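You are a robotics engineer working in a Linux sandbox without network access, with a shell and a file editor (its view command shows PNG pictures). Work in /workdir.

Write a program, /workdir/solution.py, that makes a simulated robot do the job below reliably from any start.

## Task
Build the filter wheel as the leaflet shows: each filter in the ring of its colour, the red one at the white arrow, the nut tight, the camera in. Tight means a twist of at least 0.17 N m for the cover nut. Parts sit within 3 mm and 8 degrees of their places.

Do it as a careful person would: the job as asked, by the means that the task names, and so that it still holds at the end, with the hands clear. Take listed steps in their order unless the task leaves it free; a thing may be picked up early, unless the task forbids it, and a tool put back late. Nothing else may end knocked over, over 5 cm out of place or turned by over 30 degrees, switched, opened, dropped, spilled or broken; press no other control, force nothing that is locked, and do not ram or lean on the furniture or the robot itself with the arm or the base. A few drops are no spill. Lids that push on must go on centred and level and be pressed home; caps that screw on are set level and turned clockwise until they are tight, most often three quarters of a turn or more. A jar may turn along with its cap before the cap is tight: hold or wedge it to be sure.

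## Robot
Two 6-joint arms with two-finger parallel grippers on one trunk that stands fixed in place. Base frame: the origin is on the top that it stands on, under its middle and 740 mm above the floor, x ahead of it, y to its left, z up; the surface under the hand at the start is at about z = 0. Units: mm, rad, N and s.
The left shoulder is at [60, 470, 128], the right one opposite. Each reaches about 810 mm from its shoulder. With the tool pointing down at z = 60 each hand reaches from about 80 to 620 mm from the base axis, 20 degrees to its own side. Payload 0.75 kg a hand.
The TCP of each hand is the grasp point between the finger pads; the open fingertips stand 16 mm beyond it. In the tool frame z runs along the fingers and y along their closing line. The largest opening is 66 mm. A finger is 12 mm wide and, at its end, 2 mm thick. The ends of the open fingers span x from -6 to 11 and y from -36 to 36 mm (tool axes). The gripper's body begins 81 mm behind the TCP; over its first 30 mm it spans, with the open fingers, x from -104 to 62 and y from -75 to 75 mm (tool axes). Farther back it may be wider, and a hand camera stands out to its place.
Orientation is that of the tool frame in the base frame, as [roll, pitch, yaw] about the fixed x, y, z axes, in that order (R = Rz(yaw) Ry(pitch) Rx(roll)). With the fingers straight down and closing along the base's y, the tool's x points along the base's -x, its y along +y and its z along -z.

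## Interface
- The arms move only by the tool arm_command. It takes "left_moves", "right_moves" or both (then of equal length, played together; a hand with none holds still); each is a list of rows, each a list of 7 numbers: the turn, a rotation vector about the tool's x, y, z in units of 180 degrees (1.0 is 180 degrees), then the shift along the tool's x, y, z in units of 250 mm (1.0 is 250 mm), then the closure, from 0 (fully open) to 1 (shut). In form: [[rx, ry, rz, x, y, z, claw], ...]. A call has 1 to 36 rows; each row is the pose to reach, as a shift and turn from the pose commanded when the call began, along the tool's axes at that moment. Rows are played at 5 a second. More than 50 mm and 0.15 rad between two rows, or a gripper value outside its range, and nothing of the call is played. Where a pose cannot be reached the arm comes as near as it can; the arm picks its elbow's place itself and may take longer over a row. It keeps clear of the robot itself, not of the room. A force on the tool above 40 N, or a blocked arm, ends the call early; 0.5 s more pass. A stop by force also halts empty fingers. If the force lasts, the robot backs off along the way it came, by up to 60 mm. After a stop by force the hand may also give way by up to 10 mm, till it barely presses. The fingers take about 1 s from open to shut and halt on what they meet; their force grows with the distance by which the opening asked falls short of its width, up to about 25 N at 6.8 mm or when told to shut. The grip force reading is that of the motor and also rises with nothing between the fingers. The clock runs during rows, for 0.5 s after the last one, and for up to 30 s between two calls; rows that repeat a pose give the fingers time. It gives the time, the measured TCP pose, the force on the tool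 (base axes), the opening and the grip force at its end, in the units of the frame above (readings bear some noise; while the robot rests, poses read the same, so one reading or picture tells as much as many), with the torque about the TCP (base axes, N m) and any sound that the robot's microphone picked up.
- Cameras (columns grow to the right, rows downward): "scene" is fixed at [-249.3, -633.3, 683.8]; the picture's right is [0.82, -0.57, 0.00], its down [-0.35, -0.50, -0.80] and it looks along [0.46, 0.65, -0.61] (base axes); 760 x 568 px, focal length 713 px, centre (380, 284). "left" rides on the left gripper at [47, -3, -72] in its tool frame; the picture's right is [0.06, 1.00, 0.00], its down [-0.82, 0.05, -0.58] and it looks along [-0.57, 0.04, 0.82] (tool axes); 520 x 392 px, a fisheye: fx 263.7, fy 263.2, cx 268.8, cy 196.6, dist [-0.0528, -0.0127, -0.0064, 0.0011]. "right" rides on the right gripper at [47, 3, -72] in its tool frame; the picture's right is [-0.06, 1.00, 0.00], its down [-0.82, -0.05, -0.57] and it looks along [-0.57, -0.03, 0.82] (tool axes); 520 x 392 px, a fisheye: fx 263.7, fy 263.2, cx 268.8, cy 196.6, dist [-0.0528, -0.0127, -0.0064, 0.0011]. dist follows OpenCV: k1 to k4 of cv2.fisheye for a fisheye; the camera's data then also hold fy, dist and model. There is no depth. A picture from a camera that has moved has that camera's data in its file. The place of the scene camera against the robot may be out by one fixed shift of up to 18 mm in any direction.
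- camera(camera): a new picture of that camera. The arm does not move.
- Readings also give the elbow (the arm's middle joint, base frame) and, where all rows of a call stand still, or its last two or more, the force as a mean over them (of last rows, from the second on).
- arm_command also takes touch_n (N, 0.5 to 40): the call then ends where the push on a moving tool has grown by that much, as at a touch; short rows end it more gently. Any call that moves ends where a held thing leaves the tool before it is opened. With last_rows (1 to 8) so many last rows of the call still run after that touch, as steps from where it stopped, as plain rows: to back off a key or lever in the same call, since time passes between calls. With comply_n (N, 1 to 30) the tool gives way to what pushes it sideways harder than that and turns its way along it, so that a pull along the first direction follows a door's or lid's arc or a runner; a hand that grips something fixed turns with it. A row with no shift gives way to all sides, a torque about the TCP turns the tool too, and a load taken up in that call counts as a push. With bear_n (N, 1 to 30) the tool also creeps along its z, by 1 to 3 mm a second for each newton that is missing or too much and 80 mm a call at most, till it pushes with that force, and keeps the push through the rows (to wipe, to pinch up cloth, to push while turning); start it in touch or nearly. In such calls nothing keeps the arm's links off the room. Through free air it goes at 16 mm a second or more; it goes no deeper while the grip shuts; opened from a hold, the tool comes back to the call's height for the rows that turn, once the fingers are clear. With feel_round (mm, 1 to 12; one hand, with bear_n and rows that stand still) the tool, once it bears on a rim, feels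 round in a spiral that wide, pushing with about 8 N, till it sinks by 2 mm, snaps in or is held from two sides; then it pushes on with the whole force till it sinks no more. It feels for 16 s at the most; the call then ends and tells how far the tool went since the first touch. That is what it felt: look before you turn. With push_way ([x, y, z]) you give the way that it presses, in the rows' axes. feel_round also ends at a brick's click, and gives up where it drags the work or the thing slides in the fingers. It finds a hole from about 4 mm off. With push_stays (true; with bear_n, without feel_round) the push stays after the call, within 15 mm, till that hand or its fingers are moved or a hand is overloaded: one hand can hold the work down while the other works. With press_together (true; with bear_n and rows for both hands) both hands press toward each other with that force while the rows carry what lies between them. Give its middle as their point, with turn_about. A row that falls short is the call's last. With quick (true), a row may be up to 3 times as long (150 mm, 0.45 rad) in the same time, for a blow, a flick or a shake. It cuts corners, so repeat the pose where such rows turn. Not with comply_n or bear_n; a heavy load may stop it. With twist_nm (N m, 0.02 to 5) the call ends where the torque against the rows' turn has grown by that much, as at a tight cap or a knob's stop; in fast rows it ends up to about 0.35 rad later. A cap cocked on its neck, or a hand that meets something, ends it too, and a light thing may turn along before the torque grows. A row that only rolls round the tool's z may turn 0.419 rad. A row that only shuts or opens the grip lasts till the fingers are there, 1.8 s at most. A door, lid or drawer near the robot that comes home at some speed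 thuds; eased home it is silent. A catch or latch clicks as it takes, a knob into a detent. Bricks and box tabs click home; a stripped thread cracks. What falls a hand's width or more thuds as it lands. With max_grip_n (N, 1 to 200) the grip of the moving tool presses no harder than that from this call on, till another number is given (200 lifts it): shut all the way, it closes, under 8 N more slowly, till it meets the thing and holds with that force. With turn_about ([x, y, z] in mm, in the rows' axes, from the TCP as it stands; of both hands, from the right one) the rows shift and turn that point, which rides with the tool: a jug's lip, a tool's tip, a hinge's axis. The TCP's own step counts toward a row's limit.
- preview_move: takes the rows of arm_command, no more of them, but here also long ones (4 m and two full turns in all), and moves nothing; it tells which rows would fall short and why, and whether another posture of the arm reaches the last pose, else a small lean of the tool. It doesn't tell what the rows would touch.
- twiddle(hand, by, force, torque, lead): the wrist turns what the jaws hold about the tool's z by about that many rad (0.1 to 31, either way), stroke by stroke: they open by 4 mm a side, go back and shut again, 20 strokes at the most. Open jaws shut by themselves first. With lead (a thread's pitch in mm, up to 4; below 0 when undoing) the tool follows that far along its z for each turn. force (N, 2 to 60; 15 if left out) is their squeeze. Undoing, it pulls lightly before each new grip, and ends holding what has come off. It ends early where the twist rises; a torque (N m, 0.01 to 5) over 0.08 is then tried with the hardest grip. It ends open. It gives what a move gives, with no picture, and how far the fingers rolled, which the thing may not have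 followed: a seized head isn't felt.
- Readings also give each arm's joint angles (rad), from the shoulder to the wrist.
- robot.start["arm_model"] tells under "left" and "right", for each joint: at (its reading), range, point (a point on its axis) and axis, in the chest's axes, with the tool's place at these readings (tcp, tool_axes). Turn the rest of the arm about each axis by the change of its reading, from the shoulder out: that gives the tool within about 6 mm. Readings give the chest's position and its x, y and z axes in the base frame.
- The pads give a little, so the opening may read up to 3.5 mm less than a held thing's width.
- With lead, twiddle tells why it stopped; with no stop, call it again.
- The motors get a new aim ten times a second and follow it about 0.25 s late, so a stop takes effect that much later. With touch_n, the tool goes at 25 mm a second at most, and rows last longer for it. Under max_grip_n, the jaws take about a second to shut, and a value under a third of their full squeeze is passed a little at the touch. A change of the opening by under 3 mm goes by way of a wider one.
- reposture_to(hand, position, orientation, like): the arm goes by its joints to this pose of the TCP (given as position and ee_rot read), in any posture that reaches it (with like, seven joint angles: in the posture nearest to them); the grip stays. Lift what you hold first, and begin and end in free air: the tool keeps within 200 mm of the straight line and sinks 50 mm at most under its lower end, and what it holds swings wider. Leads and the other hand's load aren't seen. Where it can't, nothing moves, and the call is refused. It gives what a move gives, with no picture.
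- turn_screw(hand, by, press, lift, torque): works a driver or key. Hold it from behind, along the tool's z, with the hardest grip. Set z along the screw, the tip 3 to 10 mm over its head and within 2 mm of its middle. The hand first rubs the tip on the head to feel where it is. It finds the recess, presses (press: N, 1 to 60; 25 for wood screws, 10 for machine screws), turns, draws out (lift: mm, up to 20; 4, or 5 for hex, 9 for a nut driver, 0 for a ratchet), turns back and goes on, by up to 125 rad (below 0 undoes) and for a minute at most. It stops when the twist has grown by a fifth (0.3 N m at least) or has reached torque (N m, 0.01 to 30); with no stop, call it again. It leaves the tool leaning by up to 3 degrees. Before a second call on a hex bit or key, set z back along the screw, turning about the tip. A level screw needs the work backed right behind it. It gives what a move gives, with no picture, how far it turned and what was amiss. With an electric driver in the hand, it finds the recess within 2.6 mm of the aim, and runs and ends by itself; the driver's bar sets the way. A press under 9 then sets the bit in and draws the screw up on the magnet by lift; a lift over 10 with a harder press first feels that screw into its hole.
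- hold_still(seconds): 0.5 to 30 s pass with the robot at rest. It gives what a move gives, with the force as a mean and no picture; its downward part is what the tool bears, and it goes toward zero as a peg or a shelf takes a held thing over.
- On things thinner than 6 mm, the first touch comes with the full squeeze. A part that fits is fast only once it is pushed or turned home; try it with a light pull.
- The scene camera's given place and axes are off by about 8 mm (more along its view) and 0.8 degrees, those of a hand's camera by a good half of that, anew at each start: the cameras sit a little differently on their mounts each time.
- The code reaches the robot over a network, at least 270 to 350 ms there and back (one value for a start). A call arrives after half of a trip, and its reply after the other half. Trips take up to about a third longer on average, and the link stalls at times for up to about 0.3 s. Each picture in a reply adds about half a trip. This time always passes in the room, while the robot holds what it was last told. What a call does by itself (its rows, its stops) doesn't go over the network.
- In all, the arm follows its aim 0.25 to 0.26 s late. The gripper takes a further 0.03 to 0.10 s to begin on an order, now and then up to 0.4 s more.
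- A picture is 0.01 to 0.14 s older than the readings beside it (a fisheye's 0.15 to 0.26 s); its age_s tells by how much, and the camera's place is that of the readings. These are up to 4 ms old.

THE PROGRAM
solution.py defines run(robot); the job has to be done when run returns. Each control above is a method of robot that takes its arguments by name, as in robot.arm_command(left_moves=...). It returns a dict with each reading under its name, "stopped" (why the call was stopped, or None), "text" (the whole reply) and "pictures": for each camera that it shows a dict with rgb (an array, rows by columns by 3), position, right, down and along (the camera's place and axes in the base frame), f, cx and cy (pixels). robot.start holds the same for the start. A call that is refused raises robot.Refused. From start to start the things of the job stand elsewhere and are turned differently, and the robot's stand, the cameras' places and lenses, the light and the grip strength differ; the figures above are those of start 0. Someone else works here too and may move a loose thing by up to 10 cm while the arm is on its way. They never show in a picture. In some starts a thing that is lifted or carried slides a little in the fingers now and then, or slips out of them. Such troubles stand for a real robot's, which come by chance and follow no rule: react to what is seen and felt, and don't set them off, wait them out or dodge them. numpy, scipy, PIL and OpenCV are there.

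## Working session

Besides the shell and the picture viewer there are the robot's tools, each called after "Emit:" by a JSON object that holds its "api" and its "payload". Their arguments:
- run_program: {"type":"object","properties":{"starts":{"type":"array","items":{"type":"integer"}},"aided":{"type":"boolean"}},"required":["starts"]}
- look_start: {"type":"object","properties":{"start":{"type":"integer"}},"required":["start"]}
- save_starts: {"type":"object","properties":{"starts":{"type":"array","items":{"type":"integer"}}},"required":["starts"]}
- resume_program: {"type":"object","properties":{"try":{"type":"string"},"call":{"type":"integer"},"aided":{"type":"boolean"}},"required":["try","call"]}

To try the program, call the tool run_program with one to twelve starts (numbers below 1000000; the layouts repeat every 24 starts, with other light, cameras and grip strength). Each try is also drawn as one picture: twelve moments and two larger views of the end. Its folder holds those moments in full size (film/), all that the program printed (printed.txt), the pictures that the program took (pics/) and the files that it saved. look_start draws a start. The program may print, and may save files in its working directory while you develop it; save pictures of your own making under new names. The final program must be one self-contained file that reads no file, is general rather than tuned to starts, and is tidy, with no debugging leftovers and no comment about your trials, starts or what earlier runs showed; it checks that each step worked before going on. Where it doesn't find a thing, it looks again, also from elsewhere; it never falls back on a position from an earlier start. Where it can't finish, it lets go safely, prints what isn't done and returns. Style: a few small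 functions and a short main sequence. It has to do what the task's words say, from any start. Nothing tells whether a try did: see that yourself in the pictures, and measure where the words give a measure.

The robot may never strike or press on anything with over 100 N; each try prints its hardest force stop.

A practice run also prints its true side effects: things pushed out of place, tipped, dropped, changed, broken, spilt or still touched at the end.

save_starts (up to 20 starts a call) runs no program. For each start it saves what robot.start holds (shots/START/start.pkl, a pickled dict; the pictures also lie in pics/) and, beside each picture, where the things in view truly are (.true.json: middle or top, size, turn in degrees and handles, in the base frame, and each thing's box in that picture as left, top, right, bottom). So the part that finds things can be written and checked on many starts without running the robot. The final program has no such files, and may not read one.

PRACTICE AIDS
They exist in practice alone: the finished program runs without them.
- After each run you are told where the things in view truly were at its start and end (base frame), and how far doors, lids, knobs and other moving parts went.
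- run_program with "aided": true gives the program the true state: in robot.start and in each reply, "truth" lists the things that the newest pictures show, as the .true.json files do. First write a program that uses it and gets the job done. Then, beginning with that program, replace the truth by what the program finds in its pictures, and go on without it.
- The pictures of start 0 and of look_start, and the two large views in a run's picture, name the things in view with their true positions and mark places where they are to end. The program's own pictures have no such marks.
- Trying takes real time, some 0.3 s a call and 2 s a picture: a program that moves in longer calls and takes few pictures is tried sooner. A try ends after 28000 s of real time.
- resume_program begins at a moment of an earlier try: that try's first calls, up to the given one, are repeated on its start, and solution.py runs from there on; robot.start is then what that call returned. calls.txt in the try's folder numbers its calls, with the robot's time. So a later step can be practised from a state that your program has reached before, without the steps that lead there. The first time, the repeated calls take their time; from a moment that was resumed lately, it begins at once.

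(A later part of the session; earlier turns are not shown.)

```bash
cd /workdir && ls && cat build.sh && wc -l src/* && cat src/10_head.py src/20_view.py src/30_shapes.py
```

```text
__pycache__
base0.py
base1.py
build.sh
c1.py
c10.py
c2.py
c3.py
c4.py
c5.py
c6.py
c7.py
c8.py
c9.py
cal.pkl
cal2.pkl
cal3.pkl
d1.py
d10.py
d11.py
d2.py
d3.py
d4.py
d5.py
d6.py
d7.py
d8.py
d9.py
dbg.py
dev.py
drop.py
dv.py
e1.py
e5.py
e6.py
e7.py
e8.py
e9.py
ed.py
exp1.py
exp2.py
exp3.py
exp4.py
fing.pkl
g1.py
g10.py
g2.py
g3.py
g4.py
g5.py
g6.py
g7.py
g8.py
g9.py
h1.py
h10.py
h11.py
h12.py
h2.py
h3.py
h4.py
h5.py
h6.py
h7.py
h8.py
h9.py
ins.py
k1.py
k2.py
k3.py
k4.py
kin.py
mem.py
mont.py
n1.py
n2.py
n3.py
n4.py
n5.py
n6.py
nuthead.py
nutlog.py
old_016.py
p1.py
pics
poses.pkl
probe.py
replay.py
runs
sh.py
shots
solution.py
src
src_022
src_028
src_033
stage.py
stage2.py
start0
tab.py
tab.txt
tab2.py
v
wide.pkl
#!/bin/bash
# usage: build.sh [extra files]   (no extra files: final build without debug lines)
cd /workdir
if [ $# -eq 0 ]; then cat src/[1-8]*.py | grep -v '#D$' | sed -e :a -e '/^\n*$/{$d;N;ba' -e '}' > solution.py; else cat src/[1-8]*.py "$@" > solution.py; fi
python3 -m py_compile solution.py && wc -l solution.py
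   83 src/10_head.py
  189 src/20_view.py
  122 src/30_shapes.py
  184 src/40_arm.py
  123 src/50_find.py
  167 src/60_plan.py
  186 src/70_look.py
  236 src/80_work.py
 1290 total
"""Builds the filter wheel: disc, five filters, cover, nut, camera. Lengths in mm, angles in rad."""
import contextlib
import functools
import itertools

import cv2
import numpy as np
from scipy import ndimage
from scipy.optimize import least_squares
from scipy.spatial.transform import Rotation

X, Y, Z = np.eye(3)
DOWN = np.diag([-1.0, 1.0, -1.0])


class Trouble(Exception):
    """A step did not work."""


# ---------------------------------------------------------------- geometry

def turn(vector):
    return cv2.Rodrigues(np.asarray(vector, float))[0]


def turn_vector(matrix):
    return Rotation.from_matrix(matrix[:3, :3]).as_rotvec()


def frame(position=(0, 0, 0), axes=np.eye(3)):
    pose = np.eye(4)
    pose[:3, :3], pose[:3, 3] = axes, position
    return pose


def inverse(pose):
    return frame(-pose[:3, :3].T @ pose[:3, 3], pose[:3, :3].T)


def carry(pose, points):
    return np.asarray(points, float) @ pose[:3, :3].T + pose[:3, 3]


def nudge(pose, change):
    """The pose shifted by change[:3] and turned about its origin by change[3:], in base axes."""
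    return frame(pose[:3, 3] + change[:3], turn(change[3:]) @ pose[:3, :3])


def gap(pose, other):
    """The change that takes other to pose."""
    return np.r_[pose[:3, 3] - other[:3, 3], turn_vector(pose[:3, :3] @ other[:3, :3].T)]


def shifted(pose, shift):
    return frame(pose[:3, 3] + shift, pose[:3, :3])


def unit(vector):
    return vector / (np.linalg.norm(vector, axis=-1, keepdims=True) + 1e-12)


def wrap(angle):
    return (angle + np.pi) % (2 * np.pi) - np.pi


def heading(vector):
    return np.arctan2(vector[1], vector[0])


def tilt(pose):
    return np.arccos(np.clip(pose[2, 2], -1, 1))


def swing(source, target):
    """The shortest turn from one direction to another."""
    axis = np.cross(source, target)
    return turn(unit(axis) * np.arctan2(np.linalg.norm(axis), source @ target))


def levelled(pose):
    return frame(pose[:3, 3], swing(pose[:3, 2], Z) @ pose[:3, :3])


# ---------------------------------------------------------------- pictures

# A colour is (log red/green, log green/blue); a contrast adds log brightness and is inside less outside.
WOOD = np.array([0.19, 0.37])
COLOURS = {"red": (0.93, 0.28), "yellow": (0.17, 1.35), "green": (-0.68, 0.62), "blue": (-0.33, -0.5),
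           "purple": (0.37, -0.55), "orange": (0.68, 1.0), "brass": (0.25, 1.05)}
DARKER, LIGHTER = np.array([0, 0, -1.0]), np.array([0, 0, 1.0])
GREY_ON_WOOD, BLACK_ON_WOOD = np.r_[-WOOD, 0], np.r_[-WOOD, -0.3]


def contrast(colour, behind=(0, 0)):
    return np.r_[np.subtract(COLOURS[colour], behind), 0]


def sample(image, pixels):
    rows = [pixels[..., 1], pixels[..., 0]]
    if image.ndim == 2:
        return ndimage.map_coordinates(image, rows, order=1)
    return np.stack([ndimage.map_coordinates(image[..., k], rows, order=1) for k in range(image.shape[2])], -1)


class View:
    """A fisheye picture with the camera's pose and its colours balanced on the wood."""

    def __init__(self, picture, pose):
        self.pose, self.lens = pose, picture["dist"]
        self.focal = np.array([picture["f"], picture["fy"]])
        self.centre = np.array([picture["cx"], picture["cy"]])
        self.rgb = picture["rgb"].astype(np.float32)
        red, green, blue = np.moveaxis(np.log(cv2.GaussianBlur(self.rgb, (0, 0), 0.7) + 6), -1, 0)
        self.tone = np.dstack([red - green, green - blue, np.maximum(np.maximum(red, green), blue)])
        wood = (abs(self.tone[..., 0] - 0.25) < 0.23) & (abs(self.tone[..., 1] - 0.47) < 0.28) & (self.tone[..., 2] > 4.1)
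        self.tone -= (np.median(self.tone[wood], 0) - np.r_[WOOD, 0]) if wood.mean() > 0.03 else np.array([0, 0, 5])
        rows, columns = np.indices(red.shape)
        self.clear = np.hypot(columns - red.shape[1] / 2, rows - red.shape[0] / 2) < red.shape[1] / 2 - 8
        self.clear[:3] = self.clear[-3:] = False

    def bend(self, angle):
        return 1 + sum(k * angle ** (2 * n + 2) for n, k in enumerate(self.lens))

    def project(self, points):
        local = carry(inverse(self.pose), points)
        side = np.hypot(local[..., 0], local[..., 1]) + 1e-9
        angle = np.minimum(np.arctan2(side, local[..., 2]), 1.4)
        return local[..., :2] * (angle * self.bend(angle) / side)[..., None] * self.focal + self.centre

    def rays(self, pixels):
        flat = (np.asarray(pixels, float) - self.centre) / self.focal
        angle = side = np.linalg.norm(flat, axis=-1, keepdims=True) + 1e-9
        for _ in range(8):
            angle = side / self.bend(np.minimum(angle, 1.3))
        return np.concatenate([flat * np.sin(angle) / side, np.cos(angle)], -1) @ self.pose[:3, :3].T

    def at_height(self, pixels, height):
        rays = self.rays(pixels)
        return self.pose[:3, 3] + rays * (height - self.pose[2, 3]) / np.minimum(rays[..., 2:], -1e-3)

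    def hide(self, points, margin=5):
        """Leaves out the part of the picture that the hull of these points covers."""
        mask = np.zeros(self.clear.shape, np.uint8)
        hull = cv2.convexHull(np.int32(self.project(points).round()))
        cv2.fillConvexPoly(mask, hull, 1)
        cv2.polylines(mask, [hull], True, 1, 2 * margin + 1)
        self.clear &= mask == 0

    def shows(self, pixels):
        return sample(self.clear.astype(np.float32), pixels) > 0.9

    def share(self, colour):
        """How much each pixel looks like the colour, from 0 to 1."""
        if colour == "clutter":
            return np.maximum(self.share("not wood"), (self.tone[..., 2] < -0.9) * self.clear)
        if colour == "not wood":
            return np.clip(np.linalg.norm(self.tone[..., :2] - 1.2 * WOOD, axis=-1) / 0.1 - 2.2, 0, 1) * self.clear
        origin = WOOD if colour in ("yellow", "orange", "brass") else np.zeros(2)
        way = np.array(COLOURS[colour]) - origin
        chroma = self.tone[..., :2] - origin
        along, across = chroma @ way / (way @ way), abs(chroma @ [way[1], -way[0]]) / (way @ way)
        like = np.clip(along / 0.2 - 1.6, 0, 1) * np.clip((0.5 - across / (abs(along) + 0.1)) / 0.15, 0, 1) * (self.tone[..., 2] > -1.5)
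        if colour == "brass":  # It is paler than yellow paint, and its glare is white.
            like = np.maximum(like * np.clip(6 - 3 * cv2.dilate(along, np.ones((3, 3))), 0, 1), self.rgb[..., :2].min(-1) > 245)
        return np.float32(like * self.clear)

    def from_above(self, image, places):
        """The image's values at a grid of places, weighted by how steeply these are seen."""
        steep = np.clip(unit(self.pose[:3, 3] - places)[..., 2] - 0.45, 0, 1)
        return steep * cv2.remap(image.astype(np.float32), self.project(places).astype(np.float32), None, cv2.INTER_LINEAR)


# ---------------------------------------------------------------- outlines and their fit
# An outline is rows of: point, tangent, outward direction, contrast.

def edge(points, tangents, outward, colour):
    return np.hstack([np.broadcast_to(part, points.shape) for part in (points, tangents, outward, colour)])


def circle(centre, radius, colour, middle=0.0, half=np.pi):
    count = max(4, int(half * (4 + radius / 7)))
    angles = middle + half * (2 * (np.arange(count) + 0.5) / count - 1)
    outward = np.c_[np.cos(angles), np.sin(angles), np.zeros(count)]
    return edge(np.add(centre, radius * outward), np.cross(Z, outward), outward, colour)


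def line(start, end, outward, colour, count=6):
    points = np.linspace(start, end, count + 2)[1:-1]
    return edge(points, unit(np.subtract(end, start)), outward, colour)


def facing(centre, radius, eye):
    """Middle and half width of the arc of an upright cylinder that faces the eye."""
    way = eye[:2] - centre[:2]
    return heading(way), np.arccos(min(1.0, radius / (np.linalg.norm(way) + 1e-9)))


def flanks(centre, radius, low, high, eye, colour, count=6):
    middle, half = facing(np.array(centre), radius, eye)
    ways = [turn(Z * (middle + side * half))[:, 0] for side in (1, -1)]
    return np.vstack([line(centre + radius * way + low * Z, centre + radius * way + high * Z, way, colour, count)
                      for way in ways])[:2 * count * (half > 0.5)]


def drum(radius, low, high, eye, colour):
    """The silhouette of a cylinder about the z axis."""
    middle, half = facing(np.zeros(3), radius, eye)
    parts = [flanks(np.zeros(3), radius, low, high, eye, colour, max(2, int((high - low) / 4)))]
    for height, way in ((high, 1), (low, -1)):
        face_seen = way * (eye[2] - height) > 0
        rim = circle(height * Z, radius, colour, middle + np.pi * face_seen, np.pi - half if face_seen else half)
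        rim[:, 6:9] += way * Z * (not face_seen) * 9 if half > 0.3 else 0
        parts.append(rim[:len(rim) * int(face_seen or half > 0.3)])
    return np.vstack(parts)


def beside(outline, eye, height, radius):
    """The points of an outline whose lines of sight miss a disc about the z axis."""
    share = (height - outline[:, 2:3]) / (eye[2] - outline[:, 2:3])
    return outline[np.linalg.norm(outline[:, :2] + share * (eye[:2] - outline[:, :2]), axis=1) > radius]


def find_edges(view, pose, outline, reach):
    """Looks across each outline point for its edge. Gives the points seen, their edges, normals and strengths."""
    points = carry(pose, outline[:, :3])
    pixels = view.project(points)
    keep = view.shows(pixels)
    outline, points, pixels = outline[keep], points[keep], pixels[keep]
    along = unit(view.project(points + 0.1 * outline[:, 3:6] @ pose[:3, :3].T) - pixels)
    normals = np.c_[along[:, 1], -along[:, 0]]
    outward = view.project(points + 0.1 * outline[:, 6:9] @ pose[:3, :3].T) - pixels
    normals *= np.where((normals * outward).sum(1) < 0, -1, 1)[:, None]
    steps = np.arange(-reach - 1.5, reach + 1.6, 0.5)
    across = pixels[:, None] + steps[:, None] * normals[:, None]
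    tones = (sample(view.tone, across) * unit(outline[:, None, 9:])).sum(-1)
    drop, steps = (tones[:, :-4] - tones[:, 4:]) * view.shows(across[:, 2:-2]), steps[2:-2]
    rgb = sample(view.rgb, across)
    sharp = np.linalg.norm(rgb[:, 1:-3] - rgb[:, 3:-1], axis=-1)
    best = 1 + np.argmax((np.sqrt(np.maximum(drop, 0)) * np.exp(-0.5 * (steps / reach) ** 2))[:, 1:-1], 1)
    near = abs(np.arange(len(steps)) - best[:, None]) <= 2
    peak, rows = 1 + np.argmax((sharp * near)[:, 1:-1], 1), np.arange(len(best))
    before, top, after = sharp[rows, peak - 1], sharp[rows, peak], sharp[rows, peak + 1]
    offset = steps[peak] + 0.5 * np.clip(0.5 * (after - before) / np.maximum(2 * top - before - after, 1e-3), -1, 1)
    trust = np.clip(drop[rows, best] / np.linalg.norm(outline[:, 9:], axis=1) / 0.17 - 0.4, 0, 1)
    return outline[:, :3], pixels + offset[:, None] * normals, normals, trust


class Fit:
    """The pose of an outline in some views, drawn towards a guess of the given spread (three mm, three rad)."""

    def __init__(self, views, shape, guess, spread, search=4):
        self.pose, prior = guess, np.diag(1 / np.square(spread))
        widest = max(3, search * views[0].focal[0] / min(np.linalg.norm(view.pose[:3, 3] - guess[:3, 3]) for view in views))
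        for reach in [widest, *np.geomspace(widest, 2, 2 + int(2.5 * np.log(widest / 2))), 2]:
            outlines = [shape(carry(inverse(self.pose), view.pose[:3, 3])) for view in views]
            found = [find_edges(view, self.pose, outline, reach) for view, outline in zip(views, outlines)]
            trust = np.concatenate([edges[3] for edges in found])
            for _ in range(2):
                poses = np.array([nudge(self.pose, change) for change in np.vstack([np.zeros(6), 1e-4 * np.eye(6)])])
                misses = np.hstack([((view.project(points @ poses[:, :3, :3].transpose(0, 2, 1) + poses[:, None, :3, 3])
                                      - edges) * normals).sum(-1) for view, (points, edges, normals, _) in zip(views, found)])
                miss, slopes = misses[0], (misses[1:] - misses[0]) / 1e-4
                weighted = slopes * trust / (1 + (miss / (0.22 * reach)) ** 2) / (0.5 * reach) ** 2
                self.certainty = weighted @ slopes.T
                pull = weighted @ miss + prior @ gap(self.pose, guess)
                self.pose = nudge(self.pose, -np.linalg.solve(self.certainty + prior, pull))
        self.score = (trust * np.exp(-miss ** 2)).sum() / max(len(trust), 0.35 * sum(map(len, outlines)))

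    def __lt__(self, other):
        return self.score < other.score


# ---------------------------------------------------------------- the parts
# Each part's frame has its origin in the middle of its underside. The white arrow, the red ring and the port lie along -x.

FILTERS = ("red", "yellow", "green", "blue", "purple")
RINGS = {colour: turn(Z * k * 2 * np.pi / 5) @ [-42, 0, 6] for k, colour in enumerate(FILTERS)}
PORT = np.array([-42, 0, 29.5])
ORDER = ("disc", *FILTERS[::-1], "cover", "nut", "camera")
# For each part: what it sits on, where, and how far above that it first meets its guide.
SEATS = {"disc": ("housing", 10 * Z, 51), "cover": ("housing", 17.2 * Z, 43), "nut": ("cover", 31 * Z, 12),
         "camera": ("cover", PORT - 10.7 * Z, 11), **{colour: ("disc", RINGS[colour] - 3.6 * Z, 4) for colour in FILTERS}}
FALLEN = [(0, 1), (0.5, 6), (np.pi / 2, 12), (np.pi, 1)]
FINGER = np.array([[8.5, 0, 16.5], [-2, 0, 16.5], [8.5, 2, 16.5], [-29, 7, -57], [17, 22, -26], [21, 45, -33], [-29, 45, -57]])


def finger_shape(eye):
    """The edges of the open fingers, in the tool frame."""
    parts = []
    for mirror in ([1, 1, 1], [1, -1, 1]):
        corners = np.array([[8.5, 33, 16.7], [-1.8, 32.87, 16.5], [-28.56, 40.45, -56.5], [7.9, 35.6, 16.1], [15.7, 51, -20.9]])
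        near, far, root, back, shoulder = corners * mirror
        parts += [line(near, far, -Y * mirror, DARKER, 5), line(far, root, -Y * mirror, DARKER, 14),
                  line(back, shoulder, X, DARKER, 10)]
    return np.vstack(parts)


def housing_shape(eye):
    middle, half = facing(np.zeros(3), 72, eye)
    arrow = np.array([[-73.85, 0, 17.2], [-88.6, 8.5, 17.2], [-88.6, -8.5, 17.2]])
    rim = np.vstack([circle(17 * Z, 72, GREY_ON_WOOD + 0.08 * DARKER, middle + np.pi, np.pi - half),
                     circle(0 * Z, 71.5, BLACK_ON_WOOD, middle, half)[:99 * (half > 0.3)]])
    return np.vstack([rim[abs(rim[:, 1]) > 16], circle([-42, 0, 10.1], 14, contrast("blue")),
                      flanks(np.zeros(3), 3.8, 15, 38, eye, LIGHTER), flanks(np.zeros(3), 3.1, 45, 57, eye, LIGHTER)]
                     + [line(arrow[k], arrow[k - 1], arrow.mean(0) - arrow[k - 2], LIGHTER, 5) for k in range(3)])


def disc_shape(eye):
    parts = [circle(6 * Z, 63, GREY_ON_WOOD), circle(21 * Z, 4.15, DARKER)]
    for colour, centre in RINGS.items():
        parts += [circle(centre, 20.3, contrast(colour)), circle(centre, 14.35, -contrast(colour, WOOD / 2))]
    return np.vstack(parts)


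def cover_shape(eye):
    middle, half = facing(np.zeros(3), 72, eye)
    rim = np.vstack([circle(17.3 * Z, 72, GREY_ON_WOOD, middle + np.pi, np.pi - half),
                     circle(0 * Z, 72, GREY_ON_WOOD, middle, half)[:99 * (half > 0.3)]])
    return np.vstack([rim[rim[:, 0] < 71], circle(31 * Z, 4.3, DARKER), circle(PORT, 19.5, LIGHTER),
                      circle(PORT, 16.25, DARKER), circle([81, 0, 17.3], 9.7, GREY_ON_WOOD, 0, 2.2),
                      circle([81, 0, 17.3], 3.3, -GREY_ON_WOOD)])


def filter_top(eye):
    """The black ring alone: a filter's body does not stand out from the ring of its colour."""
    return np.vstack([circle(12.5 * Z, 14.6, DARKER), circle(12.5 * Z, 12.27, LIGHTER)])


def filter_shape(colour, eye):
    """A coloured body on a dark spigot."""
    body = drum(16.07, 4.07, 10.2, eye, contrast(colour, WOOD))
    if eye[2] < -20:
        return np.vstack([beside(body, eye, 0, 14.2), circle(0 * Z, 14.2, DARKER)])
    return np.vstack([body] + [filter_top(eye)] * int(eye[2] > 20))


def nut_shape(eye):
    """A head on a boss."""
    brass, hole = contrast("brass", WOOD), circle(15 * Z * (eye[2] > 0), 3.17, DARKER)
    boss = beside(drum(7, 0, 4.1, eye, brass), eye, 4.1, 13.5)
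    return np.vstack([drum(12.44, 4.1, 15, eye, brass), boss] + [hole] * int(abs(eye[2] - 7.5) > 28))


def camera_shape(eye):
    """An orange body between a silver nose and a black cap."""
    orange, (middle, half) = contrast("orange", WOOD), facing(np.zeros(3), 18.25, eye)
    if eye[2] - 60 > 0.7 * np.hypot(*eye[:2]):
        return np.vstack([beside(drum(18.4, 12, 56, eye, orange), eye, 60, 16), drum(15.2, 57.5, 60, eye, DARKER - contrast("orange") / 2)])
    parts = [flanks(np.zeros(3), 18.25, 12, 56, eye, orange, 14), drum(15.7, 0, 12, eye, GREY_ON_WOOD), drum(15.3, 56, 60, eye, 2 * DARKER)]
    parts[1:] = parts[1][parts[1][:, 2] < 9][::2], parts[2][parts[2][:, 2] > 59.9]
    for height, way, colour in ((12, -1, [1, 1, -1]), (56, 1, [-0.5, -0.5, 1.6])):
        rim = circle(height * Z, 15.6 if way * (eye[2] - height) > 0 else 18.25, np.array(colour), middle, 0.85 * half)
        parts.append(np.c_[rim[:, :6], np.tile(way * Z, (len(rim), 1)), rim[:, 9:]])
    return np.vstack(parts)


class Part:
    """A round part: its look, its bulk as (x, radius, height) cylinders, the (width, height) of its grip,
    the (tilt, number of headings) in which it may lie, and where it was last seen."""

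    def __init__(self, name, colour, outline, bulk, grip, lies):
        self.name, self.colour, self.outline, self.bulk, self.grip, self.lies = name, colour, outline, bulk, grip, lies
        self.radius, self.height = bulk[0][1:]
        self.round, self.core = len(bulk) == 1, {"camera": 34, "nut": 9.5}.get(name, self.height / 2)
        self.spread = np.array([10, 10, 8] + [min(0.25, 5 / self.radius)] * 2 + [0.4])
        self.pose, self.leads, self.handled, self.placed, self.seated = None, [], False, False, False
        self.hull = np.vstack([circle([x, 0, z], radius, DARKER)[:, :3] for x, radius, height in bulk for z in (0, height)])

    def shape(self, eye):
        return filter_top(eye) if self.placed and self.name in FILTERS else self.outline(eye)

    def middle(self, pose=None):
        """The middle of what bears its colour."""
        return carry(self.pose if pose is None else pose, self.core * Z)

    def guesses(self, place, floor):
        for angle, count in FALLEN if self.handled and self.round else self.lies:
            height = floor + self.core * abs(np.cos(angle)) + self.radius * np.sin(angle) * (angle > 1)
            for step in range(count):
                axes = turn(Z * step * 2 * np.pi / count) @ turn(Y * angle)
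                yield frame(place + (height - place[2]) * Z - axes[:, 2] * self.core, axes)


def all_parts():
    upright_or_lying = [(0, 1), (np.pi / 2, 12)]
    parts = [Part("housing", "not wood", housing_shape, [(0, 72, 17), (0, 6, 59), (81.5, 6, 41), (-81, 10, 17)], None, [(0, 12)]),
             Part("disc", "not wood", disc_shape, [(0, 63, 6), (0, 8, 21)], (20, 9.5), [(0, 16)]),
             Part("cover", "not wood", cover_shape, [(0, 72, 17.3), (-42, 19.5, 29.5), (81, 10, 17.3)], (26, 20.5), [(0, 16)]),
             Part("nut", "brass", nut_shape, [(0, 12.5, 15)], (25, 7), upright_or_lying),
             Part("camera", "orange", camera_shape, [(0, 18.5, 60)], (37, 36), upright_or_lying)]
    parts += [Part(colour, colour, functools.partial(filter_shape, colour), [(0, 16, 12.5)], (32, 6.3), [(0, 1), (0.5, 6)]) for colour in FILTERS]
    return {part.name: part for part in parts}
```

```bash
cd /workdir && cat src/40_arm.py src/50_find.py
```

```text
# ---------------------------------------------------------------- the arms

JOINTS = [0, 1, 3, 4, 5, 6]
FRICTION = np.array([4.5, 9, 7.5, 2, 0.5, 6]) / 1000
SAG = np.array([0, 4.3, 3, 13, 18, 0]) / 1e5
WIDEST, TIP, WRIST, LINK, STRETCH = 66, 16.3, 200, 303, 597


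def camera_pose(picture):
    return frame(picture["position"], Rotation.from_matrix(np.transpose([picture[k] for k in ("right", "down", "along")])).as_matrix())


def row_of(change):
    return [*turn_vector(change), *change[:3, 3]]


def fingers(opening):
    return [(FINGER + opening / 2 * Y) * [1, side, 1] for side in (1, -1)]


class Arm:
    """One arm, with its joints' offsets, its camera's mount and the play that friction leaves in each joint."""

    def __init__(self, robot, side):
        self.robot, self.side, self.sign = robot, side, 1 if side == "left" else -1
        model, chest = robot.start["arm_model"][side], robot.start["chest position"]
        self.zero, self.limits, self.pivots, self.axes = (np.array(model[key])[JOINTS] for key in ("at", "range", "point", "axis"))
        self.pivots, self.axes = self.pivots + chest, unit(self.axes)
        self.home = frame(np.add(model["tcp"], chest), Rotation.from_matrix(np.transpose(model["tool_axes"])).as_matrix())
        self.offsets, self.slack, self.closure = np.zeros(6), np.zeros(6), 0.0
        self.note(robot.start)
        self.goal, self.load, self.held, self.wall = self.joints, None, None, np.inf
        self.mount = self.told_mount = inverse(self.pose) @ camera_pose(robot.start["pictures"][side])

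    def forward(self, joints):
        """The tool's pose and Jacobian."""
        moved, axes, pivots = np.eye(4), [], []
        for axis, pivot, angle in zip(self.axes, self.pivots, joints - self.zero):
            axes.append(moved[:3, :3] @ axis)
            pivots.append(carry(moved, pivot))
            step = turn(axis * angle)
            moved = moved @ frame(pivot - step @ pivot, step)
        pose = moved @ self.home
        return pose, np.hstack([np.cross(axes, pose[:3, 3] - pivots), axes]).T

    def solve(self, pose, joints=None):
        """The joint angles for a pose, near the given ones or else with the elbow up; None if it is out of reach."""
        if joints is None:
            bearing = heading(carry(pose, -WRIST * Z) - self.pivots[1])
            roll = wrap(heading(np.cross(pose[:3, 1], Z)) - bearing)
            joints = np.array([-self.sign * bearing, 0.2, 1.6, 0, 1.3, self.sign * roll])
        for _ in range(25):
            reached, jacobian = self.forward(joints)
            step = np.linalg.solve(jacobian, gap(pose, reached))
            joints = joints + step / max(1, abs(step).max() / 0.35)
            if abs(step).max() < 1e-4:
                return joints
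        return None

    def note(self, reply):
        read = {key[len(self.side) + 1:]: value for key, value in reply.items() if key.startswith(self.side)}
        pose = frame(read["position"], Rotation.from_euler("xyz", read["ee_rot"]).as_matrix())
        self.joints = self.solve(pose, np.array(read["joint angles"])[JOINTS])
        self.opening, self.force, self.twist, self.reply = read["opening"], read["force"], -pose[:3, 2] @ read["ft_torque"], reply

    @property
    def pose(self):
        return self.forward(self.joints + self.offsets)[0]

    @property
    def wound(self):
        """How far the last joint is turned clockwise, as seen along the tool."""
        return self.joints[5] * np.sign(self.axes[5] @ self.home[:3, 2])

    def elbow_room(self, pose):
        """How far the elbow stays from the wall on the left; it swings back as the hand nears the shoulder."""
        wrist = carry(pose, -WRIST * Z) - self.pivots[1]
        rise = np.arctan2(wrist[2], np.hypot(*wrist[:2])) + np.arccos(min(1, np.linalg.norm(wrist) / LINK / 2))
        return self.wall - 60 - self.pivots[1, 1] - LINK * np.cos(rise) * np.sin(heading(wrist))

    def within_reach(self, pose, stretch=STRETCH):
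        """The pose, moved in or out if the arm would be all but stretched or its elbow at the wall."""
        wrist = carry(pose, -WRIST * Z) - self.pivots[1]
        outward = unit(wrist * [1, 1, 0])
        for _ in range(20):
            pose = shifted(pose, 4 * outward * (self.elbow_room(pose) < 14 and wrist[1] < 0))
        return shifted(pose, -outward * 1.2 * max(np.linalg.norm(wrist) - stretch, 0))

    def aim(self, joints, slack):
        """The pose to command so that the joints come to rest at these readings."""
        pose, jacobian = self.forward(joints)
        lever = jacobian[2] - 130 * np.cross(jacobian[3:].T, pose[:3, 2])[:, 2]
        return self.forward(joints + SAG * lever + slack)[0]

    def moves(self, rows, closure):
        return {self.side + "_moves": np.c_[np.divide(rows, [np.pi] * 3 + [250] * 3), [closure] * len(rows)].tolist()}

    def reaches(self, pose, opening):
        """Whether the hand can go to a pose, and a little nearer to the shoulder, without meeting the robot itself."""
        goal = self.solve(shifted(pose, 3 * unit((self.pivots[1] - pose[:3, 3]) * [1, 1, 0])))
        origin = inverse(self.aim(self.joints, self.slack))
        rows = [row_of(origin @ self.aim(joints, 0)) for joints in np.linspace(self.joints, goal - self.offsets, 20)]
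        return f"{len(rows)} (row" not in self.robot.preview_move(**self.moves(rows, 1 - opening / WIDEST))["text"]

    def send(self, rows, **options):
        """Plays (turn, shift) rows with the present closure. Gives the reason if they were stopped."""
        self.note(self.robot.arm_command(**self.moves(rows, self.closure), **options))
        if self.reply["stopped"]:
            self.goal, self.slack = self.joints, np.zeros(6)
        return self.reply["stopped"]

    def play(self, poses, rest=1, keep=0.0, **options):
        """Plays tool poses as rows, each aimed ahead of the friction. Of the last miss the share `keep` is not made up for."""
        joints, slack, rows = self.joints + keep * (self.goal - self.joints), self.slack, []
        origin = inverse(self.aim(joints, slack))
        for pose in poses:
            goal = self.solve(pose, joints + self.offsets)
            if goal is None:
                raise Trouble("a pose is out of reach")
            way = np.clip((goal - self.offsets - joints) / 0.0012, -1, 1)
            slack, joints = slack + way ** 2 * (np.sign(way) * FRICTION - slack), goal - self.offsets
            rows.append(row_of(origin @ self.aim(joints, slack)))
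        self.goal, self.slack = joints, slack
        return self.send(rows + rows[-1:] * rest, **options)

    def move(self, pose, step=35, rest=1, **options):
        """Goes straight to a pose, turning the way that the joints allow."""
        while True:
            start, here, goal = self.joints + self.offsets, self.pose[:3, 3], self.solve(pose)
            if goal is None:
                raise Trouble("a pose is out of reach")
            turns = [self.forward(start + (goal - start) * share)[0][:3, :3] for share in np.linspace(0, 1, 7)]
            angle = sum(np.linalg.norm(turn_vector(a.T @ b)) for a, b in zip(turns, turns[1:]))
            count = int(max(np.linalg.norm(pose[:3, 3] - here) / step, angle / 0.11)) + 1
            shares = np.arange(1, count + 1)[:min(30, int(2.6 / max(angle, 1e-6) * count))] / count
            poses = [self.within_reach(frame(here + (pose[:3, 3] - here) * share, self.forward(start + (goal - start) * share)[0][:3, :3]),
                                       STRETCH + 5) for share in shares]
            if self.play(poses, rest, **options):
                raise Trouble(f"the {self.side} hand was {self.reply['stopped']}")
            if len(shares) == count:
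                return

    def creep(self, pose, point, keep=0.6):
        """A fine move that takes a point of the tool to its place in the pose; sideways it goes by the wrist, which sticks least."""
        here = self.forward(self.joints + keep * (self.goal - self.joints) + self.offsets)[0]
        miss, lever, twist = carry(pose, point) - carry(here, point), here[:3, :3] @ (point + WRIST * Z), gap(pose, here)[3:]
        miss[2] *= abs(miss[2]) > 1.2
        axes = turn(Z * twist[2]) @ swing(unit(lever), unit(lever + miss * [1, 1, 0])) @ here[:3, :3]
        axes = axes if np.linalg.norm(turn_vector(axes.T @ pose[:3, :3])) < 0.018 else pose[:3, :3]
        if self.play([frame(carry(here, point) + miss - axes @ point, axes)], keep=keep):
            raise Trouble(f"the {self.side} hand was {self.reply['stopped']}")

    def settle(self, pose, point=TIP * Z, within=0.7):
        """Corrects small misses till the point of the tool rests at its place."""
        for _ in range(6):
            if np.linalg.norm((carry(pose, point) - carry(self.pose, point)) * [1, 1, 0.35]) < within:
                break
            self.creep(pose, point, 0.4)

    def roll(self, angle, step, **options):
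        """Turns the hand about its own axis."""
        stopped = self.send([[0, 0, at, 0, 0, 0] for at in np.linspace(0, angle, int(abs(angle) / step) + 2)[1:]], **options)
        self.goal = self.joints
        return stopped

    def grip(self, opening):
        self.closure = float(np.clip(1 - opening / WIDEST, 0, 1))
        self.send([np.zeros(6)] * 3)

    def look(self):
        picture = self.robot.camera(camera=self.side)["pictures"][self.side]
        self.joints = self.solve(camera_pose(picture) @ inverse(self.told_mount), self.joints)
        return self.view(picture, self.joints)

    def view(self, picture, joints):
        """The picture as seen from these joint readings, with the fingers left out."""
        tool = self.forward(joints + self.offsets)[0]
        view = View(picture, tool @ self.mount)
        view.picture, view.joints = picture, joints
        for finger in fingers(self.opening):
            view.hide(carry(tool, finger), 3)
        return view


# ---------------------------------------------------------------- finding things

TABLE, BOARD = np.array([[-60, -600], [560, 620]]), 9


def grid_of(corners, step, height):
    places = np.mgrid[corners[0, 0]:corners[1, 0]:step, corners[0, 1]:corners[1, 1]:step].transpose(1, 2, 0)
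    return np.dstack([places, np.full(places.shape[:2], height)])


def fuse(views, colour, places):
    """How much each place of a grid looks like the colour over all views, and whether it is seen."""
    seen = sum(view.from_above(view.clear, places) for view in views)
    return sum(view.from_above(view.share(colour), places) for view in views) / (seen + 0.02), seen / (seen + 0.02)


def blobs(views, part, corners, floor, colour):
    """The places between the corners that look most like the part, by colour and size, and how much they do."""
    step, rim = min(3.0, part.radius / 6), 1.1 * part.radius + 14
    places = grid_of(corners + [[-rim], [rim]], step, floor + 0.7 * min(part.height, 36))
    like, seen = fuse(views, colour, places)
    radii = step * np.hypot(*np.indices([2 * int(rim / step) + 1] * 2) - int(rim / step))
    inner, outer = (radii < part.radius) * (0.3 + 2 * (radii / 72) ** 4), 1.0 * (abs(radii - rim + 5) < 5)
    match = sum(sign * cv2.filter2D(like, -1, kernel) / np.maximum(cv2.filter2D(seen, -1, kernel), 0.55 * kernel.sum())
                for sign, kernel in ((1, inner), (-0.8, outer)))
    match *= ((places[..., :2] > corners[0]) & (places[..., :2] < corners[1])).all(-1)
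    for _ in range(3 if part.radius > 50 else 7):
        best = np.unravel_index(match.argmax(), match.shape)
        if match[best] > 0.25:
            yield places[best], match[best]
        match *= np.linalg.norm(places - places[best], axis=-1) > 1.7 * part.radius


def around(place, reach):
    return place[:2] + np.array([[-reach], [reach]])


def spot(views, part, corners, floor=5, colour=None):
    """Fits of the part at its likeliest places between the corners, the best first."""
    fits = []
    for place, match in blobs(views, part, corners, floor, colour or part.colour):
        best = sorted(views, key=lambda view: np.linalg.norm(view.pose[:3, 3] - place) / (view.shows(view.project(place[None]))[0] + 0.1))[:2]
        fits.append(max(Fit(best, part.shape, guess, part.spread, 3 + part.radius / 10) for guess in part.guesses(place, floor)))
        fits[-1].score *= min(1, 0.3 + 1.5 * match)
    return sorted(fits, reverse=True)


def turned(part, pose, vector):
    """The pose turned about the part's middle, in the part's axes."""
    return pose @ frame(part.core * Z, turn(vector)) @ frame(-part.core * Z)


def polish(views, part, pose):
    """The best of several fits that start near a pose; a part on its side may point either way."""
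    lying = 1 < tilt(pose) < 2.2
    turns = [0 * Z, *0.12 * np.eye(3), *-0.12 * np.eye(3)] + [np.pi * X] * int(lying)
    fit = max(Fit(views, part.shape, turned(part, pose, vector), part.spread, search) for vector in turns for search in (2.5, 6))
    if (part.name == "nut" or part.name in FILTERS and lying) and wrong_way_round(views, part, fit.pose):
        LOG("REVERSED")  #D
        return Fit(views, part.shape, turned(part, fit.pose, np.pi * X), part.spread, 2.5)
    return fit


def rummage(views, part, pose, dice):
    """The best of many fits that start at random over a pose, for a wide part that leans on something."""
    best = Fit(views, part.shape, pose, part.spread)
    for start in itertools.takewhile(lambda _: best.score < 0.65, range(70)):
        guess = nudge(best.pose if start % 2 else shifted(pose, 20 * Z), dice.normal(0, [10, 10, 8, 0.22, 0.22, 0.15]))
        best = max(best, Fit(views, part.shape, guess, part.spread, 12))
    return best


def wrong_way_round(views, part, pose):
    """Whether the views show the underside where the top should be, or the top where the underside should be.
    A nut's underside has a boss, a filter's is dark."""
    spokes = np.linspace(5, 10.5, 7)[:, None, None] * circle(0 * Z, 1, DARKER)[:, :3]
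    doubt = 0
    for view in views:
        rise = unit(carry(inverse(pose), view.pose[:3, 3]) - part.core * Z)[2]
        pixels = view.project(carry(pose, spokes + (part.height if rise > 0 else 2 * part.core - part.height) * Z))
        light = sample(view.tone[..., 2], pixels)[:, view.shows(pixels).all(0)]
        if abs(rise) > 0.25 and light.shape[1] > 5:
            doubt += rise * (np.median(np.ptp(light, axis=0)) - 0.14 if part.name == "nut" else -0.6 - np.median(light))
    return doubt > 0


def find_fingers(arm, views):
    """Corrects the camera's mount by the fingers, which stay dark and still in every picture."""
    picture = dict(views[0].picture, rgb=np.max([view.rgb for view in views], 0))
    fit = Fit([View(picture, arm.mount)], finger_shape, np.eye(4), [5, 5, 6, 0.007, 0.007, 0.007], 14)
    if fit.score < 0.6:
        raise Trouble(f"the {arm.side} camera does not show the fingers")
    arm.mount = inverse(fit.pose) @ arm.mount


def calibrate(arms, sightings):
    """Finds the joints' offsets and cameras' mounts with which all (arm, view, fit) sightings of the housing agree. Gives its pose."""
    if min(sum(sighting[0] is arm for sighting in sightings) for arm in arms) < 3:
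        raise Trouble("the housing is not seen well enough")
    base, tips = levelled(sightings[0][2].pose), frame(TIP * Z)
    base[2, 3] = BOARD
    spread = np.array([[0.03, 0.02, 0.02, 0.05, 0.03, 0.04] + [0.3] * 3 + [0.004] * 3] * 2 + [[50, 50, 1.5, 0.002, 0.002, 1] * 2])
    floor = np.diag(np.square([0.3, 0.3, 0.3, 0.002, 0.002, 0.002]))
    weights = [np.linalg.inv(np.linalg.cholesky(np.linalg.inv(fit.certainty + 1e-3 * np.eye(6)) + floor)) for _, _, fit in sightings]

    def unpack(values):
        *rows, last = values.reshape(3, 12) * spread
        return {arm: (row[:6], nudge(tips, row[6:]) @ inverse(tips) @ arm.mount) for arm, row in zip(arms, rows)}, nudge(base, last[:6])

    def misses(values):
        trial, housing = unpack(values)
        return np.concatenate([values] + [
            weight @ gap(arm.forward(view.joints + trial[arm][0])[0] @ trial[arm][1] @ inverse(view.pose) @ fit.pose, housing)
            for weight, (arm, view, fit) in zip(weights, sightings)])

    found, housing = unpack(least_squares(misses, np.zeros(36), loss="soft_l1", f_scale=2, ftol=1e-5).x)
    for arm in arms:
        arm.offsets, arm.mount = found[arm]
    return housing
```

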